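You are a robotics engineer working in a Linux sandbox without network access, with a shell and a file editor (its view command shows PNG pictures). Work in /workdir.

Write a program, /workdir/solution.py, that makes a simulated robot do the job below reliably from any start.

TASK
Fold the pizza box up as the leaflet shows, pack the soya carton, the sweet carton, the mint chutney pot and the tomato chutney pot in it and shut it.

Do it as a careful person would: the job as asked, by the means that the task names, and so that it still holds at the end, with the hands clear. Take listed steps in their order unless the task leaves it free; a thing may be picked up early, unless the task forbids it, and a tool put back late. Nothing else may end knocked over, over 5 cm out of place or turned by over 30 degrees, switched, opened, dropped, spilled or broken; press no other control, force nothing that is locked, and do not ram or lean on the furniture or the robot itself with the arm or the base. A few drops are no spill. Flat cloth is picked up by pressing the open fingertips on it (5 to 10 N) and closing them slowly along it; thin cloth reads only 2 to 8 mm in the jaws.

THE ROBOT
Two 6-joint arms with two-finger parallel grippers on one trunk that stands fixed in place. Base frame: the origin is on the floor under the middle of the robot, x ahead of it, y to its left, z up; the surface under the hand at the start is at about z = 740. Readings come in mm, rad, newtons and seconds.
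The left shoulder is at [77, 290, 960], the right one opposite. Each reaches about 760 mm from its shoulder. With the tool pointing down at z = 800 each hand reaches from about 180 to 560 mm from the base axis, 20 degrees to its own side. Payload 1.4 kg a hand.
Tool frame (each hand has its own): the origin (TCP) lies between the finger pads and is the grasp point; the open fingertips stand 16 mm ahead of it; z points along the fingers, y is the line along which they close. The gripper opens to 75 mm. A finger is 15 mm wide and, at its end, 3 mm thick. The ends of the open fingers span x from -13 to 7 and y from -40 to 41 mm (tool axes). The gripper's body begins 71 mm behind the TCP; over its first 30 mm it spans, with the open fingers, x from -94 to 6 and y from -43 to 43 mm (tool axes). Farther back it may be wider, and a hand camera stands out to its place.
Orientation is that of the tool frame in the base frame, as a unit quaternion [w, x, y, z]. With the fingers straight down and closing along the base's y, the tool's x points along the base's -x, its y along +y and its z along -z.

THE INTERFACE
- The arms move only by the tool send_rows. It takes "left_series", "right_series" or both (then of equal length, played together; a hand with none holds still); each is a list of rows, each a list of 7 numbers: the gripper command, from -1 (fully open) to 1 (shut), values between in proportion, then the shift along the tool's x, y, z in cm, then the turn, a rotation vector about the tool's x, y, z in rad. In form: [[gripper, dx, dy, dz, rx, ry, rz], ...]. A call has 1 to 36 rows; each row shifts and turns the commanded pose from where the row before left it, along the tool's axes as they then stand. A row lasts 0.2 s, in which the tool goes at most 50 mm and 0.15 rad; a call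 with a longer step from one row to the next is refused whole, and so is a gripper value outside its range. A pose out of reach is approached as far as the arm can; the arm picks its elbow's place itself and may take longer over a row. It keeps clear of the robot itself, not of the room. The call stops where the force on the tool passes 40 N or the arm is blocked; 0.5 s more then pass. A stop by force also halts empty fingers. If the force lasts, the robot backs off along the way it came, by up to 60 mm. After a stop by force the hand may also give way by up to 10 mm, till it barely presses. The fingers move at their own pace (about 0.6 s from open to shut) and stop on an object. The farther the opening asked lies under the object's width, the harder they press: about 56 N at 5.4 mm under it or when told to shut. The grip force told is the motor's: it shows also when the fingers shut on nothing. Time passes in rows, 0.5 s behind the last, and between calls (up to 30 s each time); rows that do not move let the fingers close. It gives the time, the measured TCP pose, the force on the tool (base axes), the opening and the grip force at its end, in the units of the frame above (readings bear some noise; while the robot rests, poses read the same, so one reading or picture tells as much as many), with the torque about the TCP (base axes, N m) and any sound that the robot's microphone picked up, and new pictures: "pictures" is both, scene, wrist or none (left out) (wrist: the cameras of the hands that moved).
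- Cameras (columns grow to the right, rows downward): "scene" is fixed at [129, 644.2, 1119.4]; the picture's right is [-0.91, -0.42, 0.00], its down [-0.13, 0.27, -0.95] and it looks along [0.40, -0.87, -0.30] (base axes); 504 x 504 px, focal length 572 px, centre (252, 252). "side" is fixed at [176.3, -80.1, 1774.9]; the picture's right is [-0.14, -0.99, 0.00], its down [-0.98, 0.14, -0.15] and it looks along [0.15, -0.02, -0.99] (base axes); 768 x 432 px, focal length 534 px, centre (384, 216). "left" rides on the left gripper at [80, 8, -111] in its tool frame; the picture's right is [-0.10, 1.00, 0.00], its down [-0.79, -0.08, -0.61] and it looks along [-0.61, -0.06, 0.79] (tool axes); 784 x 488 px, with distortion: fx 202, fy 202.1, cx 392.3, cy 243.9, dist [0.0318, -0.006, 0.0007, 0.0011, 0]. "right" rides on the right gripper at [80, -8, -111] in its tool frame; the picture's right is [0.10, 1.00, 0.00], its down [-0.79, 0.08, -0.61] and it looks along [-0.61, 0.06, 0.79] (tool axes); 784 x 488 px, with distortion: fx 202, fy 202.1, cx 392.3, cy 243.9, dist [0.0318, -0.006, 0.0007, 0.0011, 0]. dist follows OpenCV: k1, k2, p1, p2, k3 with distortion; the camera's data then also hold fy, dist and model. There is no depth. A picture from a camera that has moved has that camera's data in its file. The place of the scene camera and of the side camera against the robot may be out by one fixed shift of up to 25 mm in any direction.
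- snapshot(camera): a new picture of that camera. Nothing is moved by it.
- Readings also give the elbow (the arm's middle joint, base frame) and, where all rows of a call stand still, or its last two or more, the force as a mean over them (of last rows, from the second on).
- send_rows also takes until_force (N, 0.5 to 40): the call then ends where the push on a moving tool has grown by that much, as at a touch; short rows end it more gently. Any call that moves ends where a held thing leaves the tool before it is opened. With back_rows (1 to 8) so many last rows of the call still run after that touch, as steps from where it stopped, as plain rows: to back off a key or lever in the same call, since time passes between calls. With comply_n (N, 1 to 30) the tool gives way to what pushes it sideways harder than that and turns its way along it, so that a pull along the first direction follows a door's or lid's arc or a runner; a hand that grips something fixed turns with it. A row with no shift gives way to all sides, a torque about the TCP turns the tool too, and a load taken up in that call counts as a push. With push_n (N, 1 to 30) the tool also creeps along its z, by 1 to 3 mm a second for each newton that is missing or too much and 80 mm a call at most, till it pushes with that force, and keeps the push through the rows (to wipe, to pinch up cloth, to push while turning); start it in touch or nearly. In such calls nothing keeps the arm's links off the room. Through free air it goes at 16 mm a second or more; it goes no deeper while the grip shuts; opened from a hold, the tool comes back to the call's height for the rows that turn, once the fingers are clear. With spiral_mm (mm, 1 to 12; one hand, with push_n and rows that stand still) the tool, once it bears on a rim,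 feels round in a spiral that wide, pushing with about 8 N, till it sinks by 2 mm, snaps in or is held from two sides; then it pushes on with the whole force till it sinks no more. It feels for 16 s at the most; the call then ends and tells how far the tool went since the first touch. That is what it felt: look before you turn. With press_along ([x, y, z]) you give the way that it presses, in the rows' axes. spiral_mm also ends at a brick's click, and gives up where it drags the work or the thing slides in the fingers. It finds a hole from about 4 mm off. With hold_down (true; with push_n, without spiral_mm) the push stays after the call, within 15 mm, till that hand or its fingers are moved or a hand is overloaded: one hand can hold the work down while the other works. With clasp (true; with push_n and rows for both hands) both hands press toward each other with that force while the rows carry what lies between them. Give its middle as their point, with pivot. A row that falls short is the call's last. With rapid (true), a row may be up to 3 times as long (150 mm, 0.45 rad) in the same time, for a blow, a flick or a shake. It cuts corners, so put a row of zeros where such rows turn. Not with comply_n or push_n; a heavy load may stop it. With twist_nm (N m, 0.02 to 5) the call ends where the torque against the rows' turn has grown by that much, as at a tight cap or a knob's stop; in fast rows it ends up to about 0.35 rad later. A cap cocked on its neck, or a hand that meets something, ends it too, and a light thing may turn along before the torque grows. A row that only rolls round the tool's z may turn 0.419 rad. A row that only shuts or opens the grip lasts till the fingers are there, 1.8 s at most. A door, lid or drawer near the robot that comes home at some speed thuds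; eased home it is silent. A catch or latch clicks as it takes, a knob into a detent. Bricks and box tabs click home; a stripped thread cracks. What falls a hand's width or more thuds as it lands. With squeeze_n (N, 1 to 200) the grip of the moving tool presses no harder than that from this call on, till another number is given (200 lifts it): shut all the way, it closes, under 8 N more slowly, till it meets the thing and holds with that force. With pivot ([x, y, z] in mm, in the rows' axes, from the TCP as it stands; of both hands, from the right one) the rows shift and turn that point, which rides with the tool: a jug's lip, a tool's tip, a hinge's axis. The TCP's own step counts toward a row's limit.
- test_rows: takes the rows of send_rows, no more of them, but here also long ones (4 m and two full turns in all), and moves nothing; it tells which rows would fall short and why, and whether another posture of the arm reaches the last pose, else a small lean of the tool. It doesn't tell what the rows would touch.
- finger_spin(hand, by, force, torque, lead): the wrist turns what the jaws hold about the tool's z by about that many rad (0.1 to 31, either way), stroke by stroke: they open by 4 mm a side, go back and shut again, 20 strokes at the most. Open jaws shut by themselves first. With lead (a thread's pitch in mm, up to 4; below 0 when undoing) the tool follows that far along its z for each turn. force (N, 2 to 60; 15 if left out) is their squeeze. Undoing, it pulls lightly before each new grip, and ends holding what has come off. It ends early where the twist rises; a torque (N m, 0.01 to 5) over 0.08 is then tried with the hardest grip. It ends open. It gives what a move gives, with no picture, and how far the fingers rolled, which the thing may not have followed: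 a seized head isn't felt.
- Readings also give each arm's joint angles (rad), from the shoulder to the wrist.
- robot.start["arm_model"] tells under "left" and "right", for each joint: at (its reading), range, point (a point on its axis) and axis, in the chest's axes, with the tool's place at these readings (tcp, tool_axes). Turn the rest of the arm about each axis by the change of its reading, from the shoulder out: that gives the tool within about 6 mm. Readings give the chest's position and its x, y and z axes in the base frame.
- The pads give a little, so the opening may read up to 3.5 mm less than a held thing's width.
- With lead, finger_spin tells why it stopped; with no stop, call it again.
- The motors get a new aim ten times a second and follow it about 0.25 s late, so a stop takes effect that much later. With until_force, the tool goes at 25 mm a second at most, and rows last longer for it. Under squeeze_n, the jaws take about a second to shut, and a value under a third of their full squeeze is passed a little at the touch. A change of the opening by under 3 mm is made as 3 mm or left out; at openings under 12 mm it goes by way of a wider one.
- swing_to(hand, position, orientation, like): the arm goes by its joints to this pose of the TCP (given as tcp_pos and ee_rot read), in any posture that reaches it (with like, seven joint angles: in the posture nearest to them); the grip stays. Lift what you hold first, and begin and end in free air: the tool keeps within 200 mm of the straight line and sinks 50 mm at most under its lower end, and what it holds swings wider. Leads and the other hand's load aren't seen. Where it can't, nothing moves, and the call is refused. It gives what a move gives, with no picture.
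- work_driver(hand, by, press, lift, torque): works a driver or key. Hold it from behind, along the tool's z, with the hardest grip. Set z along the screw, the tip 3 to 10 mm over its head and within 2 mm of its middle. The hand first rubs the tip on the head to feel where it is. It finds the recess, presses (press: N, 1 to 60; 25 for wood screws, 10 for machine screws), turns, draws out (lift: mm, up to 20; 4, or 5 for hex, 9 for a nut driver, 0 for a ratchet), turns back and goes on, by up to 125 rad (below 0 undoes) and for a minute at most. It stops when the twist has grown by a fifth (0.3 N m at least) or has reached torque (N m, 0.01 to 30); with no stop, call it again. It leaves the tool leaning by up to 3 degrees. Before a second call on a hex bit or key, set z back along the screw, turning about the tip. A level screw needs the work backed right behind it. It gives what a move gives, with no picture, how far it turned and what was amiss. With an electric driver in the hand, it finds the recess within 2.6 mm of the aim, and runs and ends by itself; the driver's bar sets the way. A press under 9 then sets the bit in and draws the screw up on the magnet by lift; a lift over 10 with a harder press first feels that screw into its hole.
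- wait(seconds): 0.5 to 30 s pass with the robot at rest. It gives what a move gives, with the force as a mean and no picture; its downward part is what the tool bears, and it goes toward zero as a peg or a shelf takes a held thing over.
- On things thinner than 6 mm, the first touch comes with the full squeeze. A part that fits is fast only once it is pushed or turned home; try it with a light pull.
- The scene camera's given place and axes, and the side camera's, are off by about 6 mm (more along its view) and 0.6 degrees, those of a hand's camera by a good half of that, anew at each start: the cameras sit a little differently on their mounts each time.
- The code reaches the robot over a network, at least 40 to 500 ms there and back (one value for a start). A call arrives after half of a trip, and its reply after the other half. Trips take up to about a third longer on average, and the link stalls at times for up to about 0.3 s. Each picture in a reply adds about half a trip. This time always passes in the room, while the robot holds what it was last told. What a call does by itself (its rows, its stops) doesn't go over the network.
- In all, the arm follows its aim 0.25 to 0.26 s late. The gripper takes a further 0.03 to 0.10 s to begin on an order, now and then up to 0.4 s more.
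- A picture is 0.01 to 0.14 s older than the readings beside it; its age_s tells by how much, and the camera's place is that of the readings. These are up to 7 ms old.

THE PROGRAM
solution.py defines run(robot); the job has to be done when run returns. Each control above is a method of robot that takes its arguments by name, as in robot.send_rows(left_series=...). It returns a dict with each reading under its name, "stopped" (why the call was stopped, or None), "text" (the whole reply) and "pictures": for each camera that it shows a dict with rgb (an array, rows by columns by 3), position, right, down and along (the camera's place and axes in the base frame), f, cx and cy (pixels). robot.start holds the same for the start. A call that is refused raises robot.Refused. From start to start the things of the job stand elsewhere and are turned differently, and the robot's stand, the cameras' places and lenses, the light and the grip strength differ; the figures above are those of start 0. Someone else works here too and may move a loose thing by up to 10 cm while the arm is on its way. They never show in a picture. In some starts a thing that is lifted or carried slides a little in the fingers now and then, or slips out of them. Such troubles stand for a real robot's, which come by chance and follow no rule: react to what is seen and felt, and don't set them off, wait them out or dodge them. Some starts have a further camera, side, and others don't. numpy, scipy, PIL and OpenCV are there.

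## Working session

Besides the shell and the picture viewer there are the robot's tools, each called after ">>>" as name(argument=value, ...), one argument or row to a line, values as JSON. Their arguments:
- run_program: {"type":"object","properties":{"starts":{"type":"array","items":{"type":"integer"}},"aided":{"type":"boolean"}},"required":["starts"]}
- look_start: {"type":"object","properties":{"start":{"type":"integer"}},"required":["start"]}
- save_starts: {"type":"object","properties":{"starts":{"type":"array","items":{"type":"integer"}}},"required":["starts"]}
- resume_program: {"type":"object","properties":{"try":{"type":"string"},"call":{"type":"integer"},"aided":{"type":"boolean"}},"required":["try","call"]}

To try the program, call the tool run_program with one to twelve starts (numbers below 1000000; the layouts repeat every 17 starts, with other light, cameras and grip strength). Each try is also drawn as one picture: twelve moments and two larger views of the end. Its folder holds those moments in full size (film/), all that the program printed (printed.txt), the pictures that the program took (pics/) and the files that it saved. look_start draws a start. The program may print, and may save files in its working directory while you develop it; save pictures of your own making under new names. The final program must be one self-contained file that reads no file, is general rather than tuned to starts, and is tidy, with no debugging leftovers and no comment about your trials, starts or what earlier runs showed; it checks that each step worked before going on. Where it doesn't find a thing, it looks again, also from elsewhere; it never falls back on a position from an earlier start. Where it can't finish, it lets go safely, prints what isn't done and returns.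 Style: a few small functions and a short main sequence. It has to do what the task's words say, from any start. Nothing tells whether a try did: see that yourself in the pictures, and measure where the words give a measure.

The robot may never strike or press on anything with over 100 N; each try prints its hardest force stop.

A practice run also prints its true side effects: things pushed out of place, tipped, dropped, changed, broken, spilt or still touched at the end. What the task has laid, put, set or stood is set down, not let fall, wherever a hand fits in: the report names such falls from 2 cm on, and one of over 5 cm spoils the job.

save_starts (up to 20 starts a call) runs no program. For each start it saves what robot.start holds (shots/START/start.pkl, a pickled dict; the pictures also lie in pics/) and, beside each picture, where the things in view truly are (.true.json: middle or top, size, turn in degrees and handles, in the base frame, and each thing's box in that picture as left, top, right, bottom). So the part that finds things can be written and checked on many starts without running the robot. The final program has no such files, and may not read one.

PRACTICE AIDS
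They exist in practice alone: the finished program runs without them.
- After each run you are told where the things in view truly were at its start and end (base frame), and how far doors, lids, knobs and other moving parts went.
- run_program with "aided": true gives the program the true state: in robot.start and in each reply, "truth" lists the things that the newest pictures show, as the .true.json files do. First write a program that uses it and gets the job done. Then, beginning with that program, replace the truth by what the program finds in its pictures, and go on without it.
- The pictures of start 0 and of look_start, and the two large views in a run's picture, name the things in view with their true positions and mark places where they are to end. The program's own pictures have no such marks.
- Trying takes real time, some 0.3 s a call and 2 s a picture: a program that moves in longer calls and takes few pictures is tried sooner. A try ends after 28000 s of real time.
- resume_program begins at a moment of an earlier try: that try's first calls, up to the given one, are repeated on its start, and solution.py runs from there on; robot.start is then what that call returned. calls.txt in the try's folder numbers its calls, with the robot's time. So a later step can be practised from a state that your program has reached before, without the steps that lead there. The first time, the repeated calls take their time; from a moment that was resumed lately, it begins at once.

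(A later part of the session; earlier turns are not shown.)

```bash
cd /workdir && cat src/a_base.py src/b_box.py
```

```text
"""Folds the pizza box as its leaflet shows, packs the two cartons and the two pots in it and shuts it.

Lengths are in mm, forces in N; angles are in degrees, except for joint angles and rotation vectors.
The box frame lies on the table under the middle of the box's floor: y points to the lid, z up.
"""
from copy import deepcopy
from typing import NamedTuple

import cv2
import numpy as np
from scipy.optimize import least_squares, minimize
from scipy.spatial.transform import Rotation

TABLE = 740.0
EX, EY, EZ = np.eye(3)


class Stuck(Exception):
    """A step could not be done."""


class Stopped(Stuck):
    """The robot ended a move early."""


class Hopeless(Stuck):
    """Trying the step again would not help."""


def vec(*values):
    return np.array(values, float)


def spin(rotvec):
    return cv2.Rodrigues(np.array(rotvec, float))[0]


def rotvec_of(R):
    return Rotation.from_matrix(R).as_rotvec()


def rx(degrees):
    return spin(np.radians(degrees) * EX)


def ry(degrees):
    return spin(np.radians(degrees) * EY)


def rz(degrees):
    return spin(np.radians(degrees) * EZ)


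def sincos(degrees):
    return np.sin(np.radians(degrees)), np.cos(np.radians(degrees))


def wrap(degrees):
    return (degrees + 180) % 360 - 180


def heading(direction):
    return np.degrees(np.arctan2(direction[1], direction[0]))


def down(yaw, lean=0.0, toward=0.0):
    """The tool pointing down with its x at the heading yaw, its top then leant toward a heading."""
    return rz(toward) @ ry(lean) @ rz(yaw - toward) @ np.diag([1.0, -1.0, -1.0])


# ---------------------------------------------------------------- kinematics

SIDE = {'left': 1.0, 'right': -1.0}
LIMITS = np.array([[-2.58, 3.02], [-1.53, 2.05], [0.30, 3.05], [-1.535, 1.535], [0.04, 3.10], [-2.059, 2.059]])
WRIST_TO_TCP = vec(44, 0, 166.3)
TIP = vec(0, 0, 16)


def links(hand):
    """Axis and offset of each joint, from the shoulder out."""
    s = SIDE[hand]
    return [(-s * EZ, vec(60, 300 * s, 960)), (EY, vec(20, 0, 0)), (EY, vec(0, 0, 264)),
            (EY, vec(-60, 0, 245)), (-s * EX, vec(0, 0, 74)), (EY, vec(0, 0, 0))]


def forward(hand, q, flaws=None):
    """TCP position, orientation and Jacobian at the joint angles q; flaws shift and turn each link."""
    p, R, points, axes = np.zeros(3), np.eye(3), [], []
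    for i, (axis, offset) in enumerate(links(hand)):
        p = p + R @ offset
        if flaws is not None:
            p, R = p + R @ flaws[i, :3], R @ spin(flaws[i, 3:])
        points.append(p)
        axes.append(R @ axis)
        R = R @ spin(q[i] * axis)
    R = R @ spin(SIDE[hand] * np.pi / 2 * EX)
    p = p + R @ WRIST_TO_TCP
    return p, R, np.vstack([np.cross(axes, p - np.array(points)).T, np.array(axes).T])


def inverse(hand, p, R):
    """Joint angles for a TCP pose, and the least margin to a joint's limit (negative out of reach)."""
    s, upper, lower = SIDE[hand], 264.0, 252.3
    wrist = p - R @ WRIST_TO_TCP - links(hand)[0][1]
    x, _, z = (rz(-heading(wrist)) @ R).T
    pitch = np.pi + np.arctan2(-z[0], -z[2])
    axis5 = vec(np.cos(pitch), 0, -np.sin(pitch))
    out = np.hypot(wrist[0], wrist[1]) - 20 - 74 * np.sin(pitch)
    up = wrist[2] - 74 * np.cos(pitch)
    span = np.hypot(out, up)
    bend = np.arccos(np.clip((span ** 2 - upper ** 2 - lower ** 2) / (2 * upper * lower), -1, 1))
    shoulder = np.arctan2(out, up) - np.arctan2(lower * np.sin(bend), upper + lower * np.cos(bend))
    elbow = bend + 0.2402
    q = vec(-s * np.radians(heading(wrist)), shoulder, elbow, pitch - shoulder - elbow,
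            np.pi / 2 + s * np.arcsin(np.clip(z[1], -1, 1)), s * np.arctan2(np.cross(axis5, x) @ -z, axis5 @ x))
    return q, min((q - LIMITS[:, 0]).min(), (LIMITS[:, 1] - q).min(), (upper + lower - span) / 150)


def reading(reply, hand):
    """The TCP pose as the motors tell it."""
    w, x, y, z = reply[hand + '_ee_rot']
    return vec(*reply[hand + '_tcp_pos']), Rotation.from_quat([x, y, z, w]).as_matrix()


# ---------------------------------------------------------------- the blank

HALF_CARD = 1.5


class Panel(NamedTuple):
    """A panel of the flat blank: its crease lies `at` mm along the direction `out`, which leads away from its parent."""
    parent: str
    out: np.ndarray
    at: float
    outline: np.ndarray


def blank_panels():
    """The panels by name, parents first; + and - tell the side of the box's x axis."""
    def whole(*half):
        return vec(*half, *[(-x, y) for x, y in reversed(half)])

    panels = {
        'floor': Panel('', EX, 0, whole((86.5, -91.5), (86.5, 91.5))),
        'front': Panel('floor', -EY, 91.5, whole((86.5, -141.6), (86.5, -91.5))),
        'top': Panel('front', -EY, 141.6, whole((84, -148.3), (84, -141.6))),
        'inner': Panel('top', -EY, 148.3, whole((30, -196), (32, -199), (63, -199), (65, -196), (80.5, -196), (84, -148.3))),
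        'back': Panel('floor', EY, 91.5, whole((86.5, 91.5), (86.5, 141.2))),
        'lid': Panel('back', EY, 141.2, whole((82, 141.2), (82, 314.7))),
        'flap': Panel('lid', EY, 314.7, whole((76.5, 314.7), (64.5, 356)))}
    ear = vec((89, 88.2), (134.8, 88.2), (134.8, 126), (124.5, 146.5), (89, 146.5))
    wing = vec((82, 147), (84, 147), (105, 160), (114, 172), (117, 178), (122.6, 191), (123.8, 196), (123.8, 291), (86, 306), (82, 306))
    for s, mark in ((1, '+'), (-1, '-')):
        panels['side' + mark] = Panel('floor', s * EX, 86.5, vec((86.5, -88.2), (136.5, -88.2), (136.5, 88.2), (86.5, 88.2)) * (s, 1))
        panels['front ear' + mark] = Panel('side' + mark, -EY, 88.2, ear * (s, -1))
        panels['back ear' + mark] = Panel('side' + mark, EY, 88.2, ear * (s, 1))
        panels['wing' + mark] = Panel('lid', s * EX, 82, wing * (s, 1))
    return panels


def blank_map():
    """The number of the panel at each square mm of the flat blank, counted from 1."""
    labels = np.zeros((800, 800), np.uint8)
    for number, panel in enumerate(PANELS.values(), 1):
        cv2.fillPoly(labels, [np.round(panel.outline + 400).astype(np.int32)], number)
    return labels


def edge_samples(outline, spacing=5.0):
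    """Points along an outline and the outward normals there."""
    points, normals = [], []
    hand = np.sign(cv2.contourArea(outline.astype(np.float32), True))
    for a, b in zip(outline, np.roll(outline, -1, 0)):
        length = np.linalg.norm(b - a)
        tx, ty = (b - a) / length
        for along in np.arange(3, length - 2.9, spacing):
            points.append((a[0] + along * tx, a[1] + along * ty, 0))
            normals.append((hand * ty, -hand * tx, 0))
    return vec(*points), vec(*normals)


PANELS = blank_panels()
CREASES = list(PANELS)[1:]
BLANK_MAP = blank_map()
EDGES = [edge_samples(panel.outline) for panel in PANELS.values()]
EDGE_POINT, EDGE_NORMAL = (np.vstack(part) for part in zip(*EDGES))
EDGE_PANEL = np.concatenate([[i] * len(points) for i, (points, _) in enumerate(EDGES)])


def panel_frames(angles):
    """For each panel the rotation and shift that take the flat blank into the box frame, at these crease angles."""
    frames = {'floor': (np.eye(3), HALF_CARD * EZ)}
    for name, angle in zip(CREASES, angles):
        parent, out, at, _ = PANELS[name]
        R, t = frames[parent]
        fold = spin(np.radians(angle) * vec(out[1], -out[0], 0))
        frames[name] = R @ fold, t + R @ (at * out - fold @ (at * out))
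    return tuple(np.array(part) for part in zip(*frames.values()))


def folded(panel, point, angles):
    """Where a point of the flat blank comes to lie with the named creases at these angles."""
    R, t = (part[list(PANELS).index(panel)] for part in panel_frames([angles.get(name, 0) for name in CREASES]))
    return R @ point + t


def hits_box(angles, eye, points):
    """Which of the rays from the eye through the points meet the box."""
    hit = np.zeros(len(points), bool)
    for number, (R, t) in enumerate(zip(*panel_frames(angles)), 1):
        start, rays = (eye - t) @ R, (points - eye) @ R
        far = -start[2] / (rays[:, 2] + 1e-9)
        x, y = np.clip(start[:2] + far[:, None] * rays[:, :2] + 400.5, 0, 799).astype(int).T
        hit |= (far > 0) & (BLANK_MAP[y, x] == number)
    return hit


def silhouette(angles, eye):
    """The edge samples that show against the background: index, offset to the card's face, place and outward direction."""
    R, t = (part[EDGE_PANEL] for part in panel_frames(angles))
    points, normals = np.einsum('nij,nj->ni', R, EDGE_POINT) + t, np.einsum('nij,nj->ni', R, EDGE_NORMAL)
    outward = np.cross(np.cross(R[:, :, 2], normals), points - eye)
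    outward *= (np.sign(np.sum(outward * normals, 1)) / np.linalg.norm(outward, axis=1))[:, None]
    face = HALF_CARD * np.sign(np.sum(outward * R[:, :, 2], 1))
    points = points + face[:, None] * R[:, :, 2]
    seen = np.flatnonzero(~hits_box(angles, eye, points + 2 * outward) & ~hits_box(angles, eye, points + 5 * outward))
    return seen, face[seen], points[seen], outward[seen]


def edge_places(angles, index, face):
    R, t = (part[EDGE_PANEL[index]] for part in panel_frames(angles))
    return np.einsum('nij,nj->ni', R, EDGE_POINT[index] + face[:, None] * EZ) + t
```

```bash
cd /workdir && ls runs/120_start83/pics | grep png | tr '\n' ' '; cat src/d_world.py src/e_arm.py
```

```text
000_left.png 000_right.png 000_scene.png 000_side.png 003_left.png 006_right.png 008_right.png 009_right.png 010_right.png 012_right.png 013_right.png 015_right.png 028_right.png 040_right.png 041_right.png 043_right.png 044_right.png 045_right.png 047_right.png 048_right.png 051_left.png 053_left.png 054_left.png 055_left.png 057_left.png 058_left.png 059_left.png 061_left.png 062_left.png 063_left.png 066_right.png 095_right.png 096_right.png 122_right.png 124_right.png 125_right.png 166_right.png 200_right.png 211_right.png 256_right.png 292_right.png 301_right.png 330_right.png 373_right.png 385_right.png 413_right.png 438_right.png 466_right.png # ---------------------------------------------------------------- what is known

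APEX = vec(7, 39.2, 12.5)    # the tool point at which fingertip_pixel finds an open finger
SLOTS = {'left': np.s_[3:45], 'right': np.s_[45:87]}


class World:
    """A Kalman filter over the box's place and the flaws of both arms and their cameras, with the crease angles beside it."""

    def __init__(self):
        self.state, sigma = np.zeros(87), np.ones(87)
        for hand in SIDE:
            flaws = [np.r_[[2.0] * 3, 0.005 + 0.04 * np.abs(axis)] for axis, _ in links(hand)] + [vec(4, 4, 4, 0.008, 0.008, 0.008)]
            flaws[0][:3] = 5
            sigma[SLOTS[hand]] = np.ravel(flaws)
        self.spread = np.diag(sigma ** 2)
        self.angles, self.doubts = np.zeros(len(CREASES)), np.full(len(CREASES), 0.05)
        self.limits = {}

    @property
    def origin(self):
        return vec(self.state[0], self.state[1], TABLE)

    @property
    def axes(self):
        return rz(self.state[2])

    def angle(self, crease):
        return self.angles[CREASES.index(crease)]

    def expect(self, crease, angle, doubt):
        self.angles[CREASES.index(crease)], self.doubts[CREASES.index(crease)] = angle, doubt
        NEW.add(crease)  #dev

    def loosen(self, shift=8.0, turn=3.0):
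        """The box may have moved, and its raised panels a little."""
        self.doubts = np.maximum(self.doubts, 3.0 * (self.angles > 3))
        self.spread[:3], self.spread[:, :3] = 0, 0
        self.spread[:3, :3] = np.diag([shift, shift, turn]) ** 2

    def join_arms(self, places):
        """Shifts and turns the arms' bases so that the places where each found the box become one; their flaws are then final."""
        def base_flaw(hand, place):
            base, old, turn = links(hand)[0][1], self.state[SLOTS[hand]][:6], rz(place[2] - places[hand][2])
            return np.r_[vec(*place[:2], 0) + turn @ (base + old[:3] - vec(*places[hand][:2], 0)) - base, rotvec_of(turn @ spin(old[3:]))]

        self.state[:3] = least_squares(lambda place: np.ravel([base_flaw(hand, place) / (6, 6, 6, 1, 1, 0.045) for hand in SIDE]),
                                       self.state[:3]).x
        for hand in SIDE:
            self.state[SLOTS[hand]][:6] = base_flaw(hand, self.state[:3])
        self.spread[3:], self.spread[:, 3:] = 0, 0

    def tool(self, hand, q, slack, state=None):
        """The true TCP pose at the joint readings q; slack tells to which side the shoulder's play was last taken up."""
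        flaws = (self.state if state is None else state)[SLOTS[hand]].reshape(7, 6)
        weight = 8.6 * np.sin(q[1]) + 5.3 * np.sin(q[1] + q[2] - 0.24) + 1.5 * np.sin(q[1:4].sum())
        return forward(hand, q + vec(-0.0033 * slack, 0.0013 * (weight - 9), 0, 0, 0, 0), flaws)[:2]

    def camera(self, picture, state=None):
        """The true pose of the camera that took a picture."""
        flaw = (self.state if state is None else state)[SLOTS[picture['camera']]][-6:]
        position, axes = nudged(picture['mount'], flaw)
        p, R = self.tool(picture['camera'], picture['joints'], picture['slack'], state)
        return p + R @ position, R @ axes

    def camera_at_box(self, picture, state):
        position, axes = self.camera(picture, state)
        back = rz(-state[2])
        return back @ (position - vec(state[0], state[1], TABLE)), back @ axes

    def slopes(self, measure, camera):
        """The Jacobian of a measure of the state that depends on the box and one camera."""
        value = measure(self.state)
        H = np.zeros((len(value), len(self.state)))
        for i in np.r_[0:3, SLOTS[camera]]:
            H[:, i] = (measure(self.state + 1e-4 * (np.arange(len(self.state)) == i)) - value) / 1e-4
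        return H

    def learn_fingertips(self, pictures):
        """Ties a hand's camera to its open fingertips, from pictures with different backgrounds."""
        first = pictures[0]
        grey = np.max([cv2.GaussianBlur(picture['rgb'].astype(np.float32).mean(2), (0, 0), 0.5) for picture in pictures], 0)

        def apexes(state):
            return project(first, nudged(first['mount'], state[SLOTS[first['camera']]][-6:]), APEX * vec((1, 1, 1), (1, -1, 1))).ravel()

        miss = np.ravel([fingertip_pixel(grey, guess) for guess in apexes(self.state).reshape(2, 2)]) - apexes(self.state)
        if np.all(np.abs(miss) < 14):
            H = self.slopes(apexes, first['camera'])
            gain = self.spread @ H.T @ np.linalg.inv(H @ self.spread @ H.T + 0.4 ** 2 * np.eye(4))
            self.state, self.spread = self.state + gain @ miss, self.spread - gain @ H @ self.spread

    def card_limit(self, picture):
        """The brownness that parts card from table in this camera's pictures."""
        if picture['camera'] not in self.limits:
            colours = colours_at(picture, project(picture, self.camera(picture), table_grid(220, 560, -560, 400, 4, TABLE)))
            lit = colours[..., 1] > 0.6 * np.percentile(colours[..., 1], 80)
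            counts, bins = np.histogram(brownness(colours[lit]), np.arange(-0.3, 1.0, 0.02))
            counts = np.convolve(counts, [1, 2, 3, 2, 1], 'same')
            gap = round(CARD_OVER_TABLE / 0.02)
            self.limits[picture['camera']] = bins[np.argmax(counts[:-gap] * np.sqrt(counts[gap:]))] + 0.01 + CARD_OVER_TABLE / 2
        return self.limits[picture['camera']]

    def votes(self, picture, grid):
        """For points of the table: 1 where the picture shows card toward them, -1 where it doesn't, 0 where it is too dark to tell.

        Once the walls stand, they shade the card between them, so that dark brown counts as well.
        """
        colours = colours_at(picture, project(picture, self.camera(picture), grid))
        above = brownness(colours) - self.card_limit(picture)
        lit = colours[..., 1] > 0.45 * np.percentile(colours[..., 1][colours[..., 1] > 0], 80)
        shaded = (above > 0) & (colours[..., 1] > 0) & (self.angle('front') > 80)
        return np.where(lit, np.where((above > 0) & (above < 0.3), 1, -1), shaded).astype(np.float32)

    def search(self, picture, turns, reach=np.inf):
        """Puts the box where its shape best covers the card in a picture, trying these turns of it and shifts up to reach."""
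        grid, patch = table_grid(-240, 1040, -880, 680, 4, TABLE), table_grid(-400, 400, -400, 400, 4, 0)
        sight = grid - self.camera(picture)[0]
        votes = self.votes(picture, grid) * (sight[..., 2] ** 2 / np.sum(sight ** 2, 2)).astype(np.float32)
        eye, places, best = self.camera_at_box(picture, self.state)[0], grid[100:-99, 100:-99, :2], (-np.inf,)
        near = (np.linalg.norm(places - self.state[:2], axis=2) < reach).astype(np.uint8)
        shape = hits_box(self.angles, eye, patch.reshape(-1, 3)).reshape(patch.shape[:2]).astype(np.float32)
        shape = 1.5 * shape - 0.5 * cv2.dilate(shape, np.ones((11, 11)))
        for yaw in self.state[2] + turns:
            turned = cv2.warpAffine(shape, cv2.getRotationMatrix2D((100, 100), -yaw, 1), shape.shape)
            _, score, _, (column, row) = cv2.minMaxLoc(cv2.matchTemplate(votes, turned, cv2.TM_CCORR), near)
            best = max(best, (score, *places[row, column], yaw))
        self.state[:3] = best[1:]
        self.loosen(25, 6)

    def read_creases(self, picture):
        """Gives each crease in doubt the angle at which the box's shape best covers the card in a picture and ends at sharp edges."""
        patch, pose = table_grid(-260, 260, -300, 420, 4, 0), self.camera_at_box(picture, self.state)
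        votes = self.votes(picture, self.origin + patch @ self.axes.T).ravel()
        rays, votes = patch.reshape(-1, 3)[votes != 0], votes[votes != 0]
        for i in np.flatnonzero(self.doubts >= UNSURE):
            tries = np.arange(max(0, self.angles[i] - 2.5 * self.doubts[i]), self.angles[i] + 2.5 * self.doubts[i], 3.0)
            shapes = np.where(np.arange(len(CREASES)) == i, tries[:, None], self.angles)
            scores = [votes[hits_box(shape, pose[0], rays)].sum() - 30 * blurred_outline(picture, pose, shape).sum() for shape in shapes]
            self.angles[i], self.doubts[i] = tries[np.argmax(scores - ((tries - self.angles[i]) / self.doubts[i]) ** 2)], 4.0

    def see(self, picture, least):
        """Updates everything from the box's outline in a picture; gives the count of its points found, or 0 if they are too few."""
        def away_from(pose):
            def measure(state):
                position, axes = self.camera_at_box(picture, state)
                return np.r_[position - pose[0], rotvec_of(axes @ pose[1].T)]
            return measure

        noise = np.diag(vec(0.7, 0.7, 0.7, 0.0025, 0.0025, 0.0025) ** 2)
        guess = self.camera_at_box(picture, self.state)
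        H = self.slopes(away_from(guess), picture['camera'])
        before = H @ self.spread @ H.T + noise
        change, after, support = match_box(picture, guess, before, self.angles, self.doubts, self.card_limit(picture))
        if support < least:
            return 0
        start, measure = self.state, away_from(nudged(guess, change))
        for _ in range(3):
            H = self.slopes(measure, picture['camera'])
            gain = self.spread @ H.T @ np.linalg.inv(H @ self.spread @ H.T + noise)
            self.state = start + gain @ (H @ (self.state - start) - measure(self.state))
        settled = np.eye(len(start)) - gain @ H
        self.spread = settled @ self.spread @ settled.T + gain @ (noise + after[:6, :6]) @ gain.T
        self.angles, self.doubts = self.angles + change[6:], np.sqrt(np.diag(after)[6:])
        return support

    def glimpsed(self, picture):
        """A copy with the box where a near picture shows it, close to where it was; None if it doesn't show there."""
        now = deepcopy(self)
        now.loosen(5, 2)
        return now if now.see(picture, 65) else None

    def locate(self, picture, least):
        """Finds the box again, where it was or where its shape suggests, and then the creases in doubt; tells whether it did."""
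        stayed, moved = deepcopy(self), deepcopy(self)
        stayed.loosen(12, 4)
        moved.search(picture, np.arange(-24, 25, 4.0), 150)
        here, there = stayed.see(picture, least), moved.see(picture, least)
        SCORE[:] = here, there  #dev
        if here or there:
            vars(self).update(vars(stayed if here > 0.9 * there else moved))
            if self.doubts.max() >= UNSURE:
                self.read_creases(picture)
                self.see(picture, least)
        return bool(here or there)


def labelled(picture, camera, reply, slack=0.0):
    """A picture with what World needs to know of it: its camera, that camera's mount and the arm's joints."""
    position = vec(*picture['position'])
    u, _, vt = np.linalg.svd(vec(picture['right'], picture['down'], picture['along']).T)
    p, R = reading(reply, camera)
    return dict(picture, camera=camera, mount=((position - p) @ R, R.T @ u @ vt), joints=inverse(camera, p, R)[0], slack=slack)


# ---------------------------------------------------------------- the arms

GIVE = 1 / vec(80, 80, 80, 10, 10, 10)          # rad per N m by which each motor gives way
FLEX = vec(1, 1, 1.7, 6, 6, 6) / 1000           # rad per N m by which each joint bends, unseen by its motor
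STICKING = vec(6, 12, 13, 8, 7, 7) / 1000       # rad by which each joint trails its command
WRIST_TORQUE = 3.3                              # N m that the wrist bears without being taken for blocked
OPEN = 75.0
NO_FORCE = np.zeros(3)
TABLE_EDGE = 262.0          # beyond this x there is always table
SHELF = (192, 865)          # the robot's own shelf ends before this x and below this z; no command may enter it
HAND_CORNERS = vec((103, 0, -100), *[(x, s * y, z) for x, y, z in ((7, 26, -55), (-99, 15, -65), (-60, 15, -35), (-30, 8, -10))
                                     for s in (1, -1)])      # with the jaws shut


class Aim(NamedTuple):
    """A true TCP pose, the jaws' opening (None keeps it) and the force to exert at the tool point `at`; base frame."""
    p: np.ndarray
    R: np.ndarray
    jaws: float = None
    force: np.ndarray = NO_FORCE
    at: np.ndarray = TIP

    def shifted(self, shift):
        return self._replace(p=self.p + shift)


def tip_at(point, R, jaws=None):
    return Aim(vec(*point) - R @ TIP, R, jaws)


def shelf_gap(p, R, jaws):
    """How far a hand stays ahead of the robot's shelf."""
    corners = p + (HAND_CORNERS + np.sign(HAND_CORNERS) * jaws / 2 * EY) @ R.T
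    return min(corners[corners[:, 2] < SHELF[1], 0], default=np.inf) - SHELF[0]


class Arm:
    """Moves one soft arm to true poses: it allows for the arm's flaws, its friction and its give under a load."""

    def __init__(self, job, hand):
        self.job, self.world, self.hand = job, job.world, hand
        self.lag = np.array([-STICKING, STICKING])
        self.slack, self.jaws, self.force, self.at = np.zeros(6), OPEN, NO_FORCE, TIP
        self.meant, self.command = self.joints, None
        self.home = Aim(vec(250, 420 * SIDE[hand], 985), down(180 + 15 * SIDE[hand]), OPEN)

    @property
    def joints(self):
        return inverse(self.hand, *reading(self.job.reply, self.hand))[0]

    @property
    def width(self):
        return self.job.reply[self.hand + '_gripper_width']

    @property
    def grip(self):
        return self.job.reply[self.hand + '_grip_force']

    def torques(self, q, force, lever):
        return forward(self.hand, q)[2].T @ np.r_[force, np.cross(lever, force)] / 1000

    def pose(self, q=None):
        """The true TCP pose at some joint readings of the unloaded arm, or else now."""
        if q is None:
            q = self.joints - FLEX * self.torques(self.joints, self.force, reading(self.job.reply, self.hand)[1] @ self.at)
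        return self.world.tool(self.hand, q, self.slack[0])

    def point(self, on=TIP):
        """Where a point of the tool is, in the box frame."""
        p, R = self.pose()
        return (p + R @ on - self.world.origin) @ self.world.axes

    def solve(self, p, R):
        """The joint readings at a true pose, and their margin."""
        shift, turn = np.zeros(3), np.eye(3)
        for _ in range(4):
            q, margin = inverse(self.hand, p + shift, turn @ R)
            (p_read, R_read), (p_true, R_true) = forward(self.hand, q)[:2], self.pose(q)
            shift, turn = p_read - p_true, R_read @ R_true.T
        return q, margin

    def margin(self, *aims):
        return min(self.solve(aim.p, aim.R)[1] for aim in aims)

    def ease(self, *aims):
        """The least margin at some aims, with the robot's shelf counted in."""
        solved = [(*self.solve(aim.p, aim.R), OPEN if aim.jaws is None else aim.jaws) for aim in aims]
        return min(min(margin, 0.1 + shelf_gap(*self.pose(q), jaws) / 80) for q, margin, jaws in solved)

    def ease_over(self, aim):
        return self.ease(aim, aim.shifted(65 * EZ))

    def swing(self, aim):
        """Goes to an aim through free air, whatever was commanded before."""
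        q = self.solve(aim.p, aim.R)[0]
        self.slack = np.clip((q - self.joints) / STICKING, -1, 1)
        self.meant, self.force, self.command = q, NO_FORCE, forward(self.hand, q)[:2]
        self.job.call('swing_to', hand=self.hand, position=self.command[0].tolist(),
                      orientation=np.roll(Rotation.from_matrix(self.command[1]).as_quat(), 1).tolist(), like=np.insert(q, 2, 0).tolist())

    def rows_to(self, q, jaws, force, lever):
        """The rows that take the command on, so that the joints will read q under this force."""
        self.slack = np.clip(self.slack + 2 * (q - self.meant) / STICKING, -1, 1)
        for _ in range(4):
            p, R, _ = forward(self.hand, q + self.lag.mean(0) + self.slack * (self.lag[1] - self.lag[0]) / 2
                              + (GIVE + FLEX) * self.torques(q, force, lever))
            too_near = -shelf_gap(p, R, jaws)
            if too_near < 1:
                break
            force = force + too_near / 7 * EX
        p0, R0 = self.command
        turn = rotvec_of(R0.T @ R)
        count = int(max(np.linalg.norm(p - p0) / 49, np.linalg.norm(turn) / 0.149)) + 1
        self.meant, self.command = q, (p, R)
        return [[float(np.clip(1 - 2 * jaws / OPEN, -1, 1)), *((p - p0) @ R0 @ spin(turn * i / count) / count / 10).tolist(),
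                 *(turn / count).tolist()] for i in range(count)]

    def plan(self, aim, step, turn, by_joints):
        """The rows to an aim, in a straight line for the tool point that it names, or else by the joints."""
        (p0, R0), q0, jaws0, force0, at0 = self.pose(self.meant), self.meant, self.jaws, self.force, self.at
        q1 = self.solve(aim.p, aim.R)[0]
        aim = aim._replace(force=aim.force / max(1, np.abs(self.torques(q1, aim.force, aim.R @ aim.at)[3:]).max() / WRIST_TORQUE))
        self.jaws, self.force, self.at = jaws0 if aim.jaws is None else aim.jaws, aim.force, aim.at
        start, end, whole = p0 + R0 @ aim.at, aim.p + aim.R @ aim.at, rotvec_of(R0.T @ aim.R)
        load = np.linalg.norm(aim.force - force0) + np.linalg.norm(np.cross(R0 @ (aim.at - at0), force0)) / 100
        count = 1 + int(max(np.linalg.norm(aim.p - p0) / step, np.linalg.norm(whole) / turn, load / 3,
                            by_joints * np.abs(q1 - q0).max() / turn))
        rows = []
        for share in np.arange(1, count + 1) / count:
            R = R0 @ spin(share * whole)
            q = q0 + share * (q1 - q0) if by_joints else self.solve(start + share * (end - start) - R @ aim.at, R)[0]
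            jaws, force, at = (old + share * (new - old) for old, new in ((jaws0, self.jaws), (force0, aim.force), (at0, aim.at)))
            rows += self.rows_to(q, jaws, force, R @ at)
            check_hands(self, q)  #dev
        return rows

    def send(self, rows, **options):
        """Plays rows. A stop resets the commands of both hands, so the other hand then takes up its press again."""
        reply = self.job.call('send_rows', **{self.hand + '_series': rows}, **options)
        if reply['stopped']:
            other = self.job.left if self.hand == 'right' else self.job.right
            self.meant, self.force, self.command, other.command = self.joints, NO_FORCE, reading(reply, self.hand), reading(reply, other.hand)
            if other.force.any():
                other.send([row for share in np.linspace(0.2, 1, 5)
                            for row in other.rows_to(other.meant, other.jaws, share * other.force, other.command[1] @ other.at)])
            raise Stopped(reply['stopped'])
        return reply

    def move(self, *aims, step=35, turn=0.11, by_joints=False, free=False, rest=0, **options):
        """Moves through aims; free says that nothing is touched at the end, so that the friction can be learnt."""
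        if self.margin(*aims) < 0:
            raise Stuck(f'the {self.hand} hand cannot reach {aims[-1].p.round()}')
        before = self.joints
        if (aims[0].jaws or 0) > self.width:
            self.jaws = max(self.jaws, self.width)
        rows = [row for aim in aims for row in self.plan(aim, step, turn, by_joints)]
        rows += [[rows[-1][0], 0, 0, 0, 0, 0, 0]] * rest
        pictures = options.pop('pictures', 'none')
        for first in range(0, len(rows), 36):
            reply = self.send(rows[first:first + 36], pictures=pictures if first + 36 >= len(rows) else 'none', **options)
            astray = first + 36 >= len(rows) and np.linalg.norm(self.pose()[0] - aims[-1].p) > 60
            if astray or any('out of reach' in key for key in reply):
                self.swing(Aim(*self.pose()))
                raise Stopped(f'the {self.hand} hand fell short')
        if free:
            self.learn_friction(before)

    def work_jaws(self, opening, squeeze=200):
        """Opens or shuts the jaws without moving the arm, and tells their width then."""
        self.jaws = opening
        self.send([[1 - 2 * opening / OPEN, 0, 0, 0, 0, 0, 0]], squeeze_n=squeeze)
        return self.width

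    def learn_friction(self, before):
        trail = inverse(self.hand, *self.command)[0] - self.joints
        for joint, (way, moved) in enumerate(zip(self.slack, self.joints - before)):
            end = int(way > 0)
            if abs(way) > 0.95 and (way * moved > 0.003 or way * trail[joint] > way * self.lag[end, joint]):
                self.lag[end, joint] = np.clip(trail[joint], -0.04, 0.04)

    def settle(self, aim, tolerance=1.0):
        """Creeps up on an aim in free air."""
        for _ in range(4):
            p, R = self.pose()
            if np.linalg.norm(p + R @ aim.at - aim.p - aim.R @ aim.at) < tolerance:
                break
            error = self.solve(aim.p, aim.R)[0] - self.joints
            self.slack = np.where(np.abs(error) > 0.002, np.sign(error), self.slack)
            self.move(aim, free=True)

    def follow(self, *aims, **options):
        """Moves through aims one by one; card that slips through the jaws ends a call, which is then taken up again."""
        for aim in aims:
            for last in (False, False, True):
                try:
                    self.move(aim, **options)
                    break
                except Stopped as stop:
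                    if last or 'left the tool' not in str(stop):
                        raise

    def bear_down(self, aim, tolerance=9.0, **options):
        """Moves to an aim, and pushes down harder while the hand stays above it; tells whether it got there."""
        for extra in (0, 3, 6, 9):
            self.follow(aim._replace(force=aim.force - extra * EZ), **options)
            p, R = self.pose()
            if (p + R @ aim.at - aim.p - aim.R @ aim.at)[2] < tolerance:
                return True
        return False

    def above(self, aim, height):
        """The aim over another at a height of the TCP; the hand leans toward or from its shoulder only as far as its reach demands."""
        inward = rz(heading(links(self.hand)[0][1] - aim.p))
        ways = [aim._replace(p=vec(*aim.p[:2], height), R=inward @ ry(lean) @ inward.T @ aim.R) for lean in sorted(range(-24, 45, 4), key=abs)]
        return next((way for way in ways if self.margin(way) > 0.01), ways[0])

    def travel(self, aim, height=TABLE + 130, **options):
        """Up to a height of the TCP, over to an aim and down to it."""
        lifted = [self.above(stop, height) for stop in (Aim(*self.pose(self.meant)), aim) if stop.p[2] < height - 1]
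        self.move(*lifted, aim, by_joints=True, free=True, turn=0.14, **options)

    def withdraw(self, jaws=OPEN, height=TABLE + 90):
        """Lets go and rises along the fingers; the hand turns toward its posture at home only as far as its reach demands."""
        p, R = self.pose()
        self.meant = self.joints
        self.send(self.plan(Aim(p, R, jaws), 35, 0.11, False), squeeze_n=200)
        rise, turn = max(0, height - p[2]), rotvec_of(R.T @ self.home.R)
        ways = [Aim(p + rise * way, R @ spin(share * turn), jaws) for share in np.linspace(0, 0.5, 11) for way in (R[:, 2] / R[2, 2], EZ)]
        self.move(max(ways, key=lambda way: min(self.ease(way), 0.03)), step=15, free=True)

    def park(self):
        self.travel(self.home)

    def picture(self, aim=None, **options):
        """A picture of the hand's camera, from an aim or from where it is."""
        if aim is None:
            reply = self.job.robot.snapshot(camera=self.hand)
        else:
            self.travel(aim, rest=2, pictures='wrist', **options)
            reply = self.job.reply
        return labelled(reply['pictures'][self.hand], self.hand, self.job.reply, self.slack[0])


class Job:
    """The robot, its last readings and what is known of the box and the snacks."""

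    def __init__(self, robot):
        self.robot, self.reply, self.world = robot, robot.start, World()
        self.snacks, self.towel, self.table_edge, self.clicks = {}, None, TABLE_EDGE, 0
        self.rolled = self.splayed = False
        self.left, self.right = Arm(self, 'left'), Arm(self, 'right')

    def call(self, control, **arguments):
        try:
            self.reply = getattr(self.robot, control)(**arguments)
        except self.robot.Refused as refusal:
            raise Stuck(f'the robot refused a move: {refusal}') from refusal
        self.clicks += str(self.reply.get('heard')).count('click')
        return self.reply

    def aim(self, point, R, jaws=None, force=NO_FORCE, on=TIP, at=None):
        """The aim that puts the tool point `on` at a point; point, orientation and force are given in the box frame."""
        origin, axes = self.world.origin, self.world.axes
        return Aim(origin + axes @ (vec(*point) - R @ on), axes @ R, jaws, axes @ vec(*force), on if at is None else at)
```

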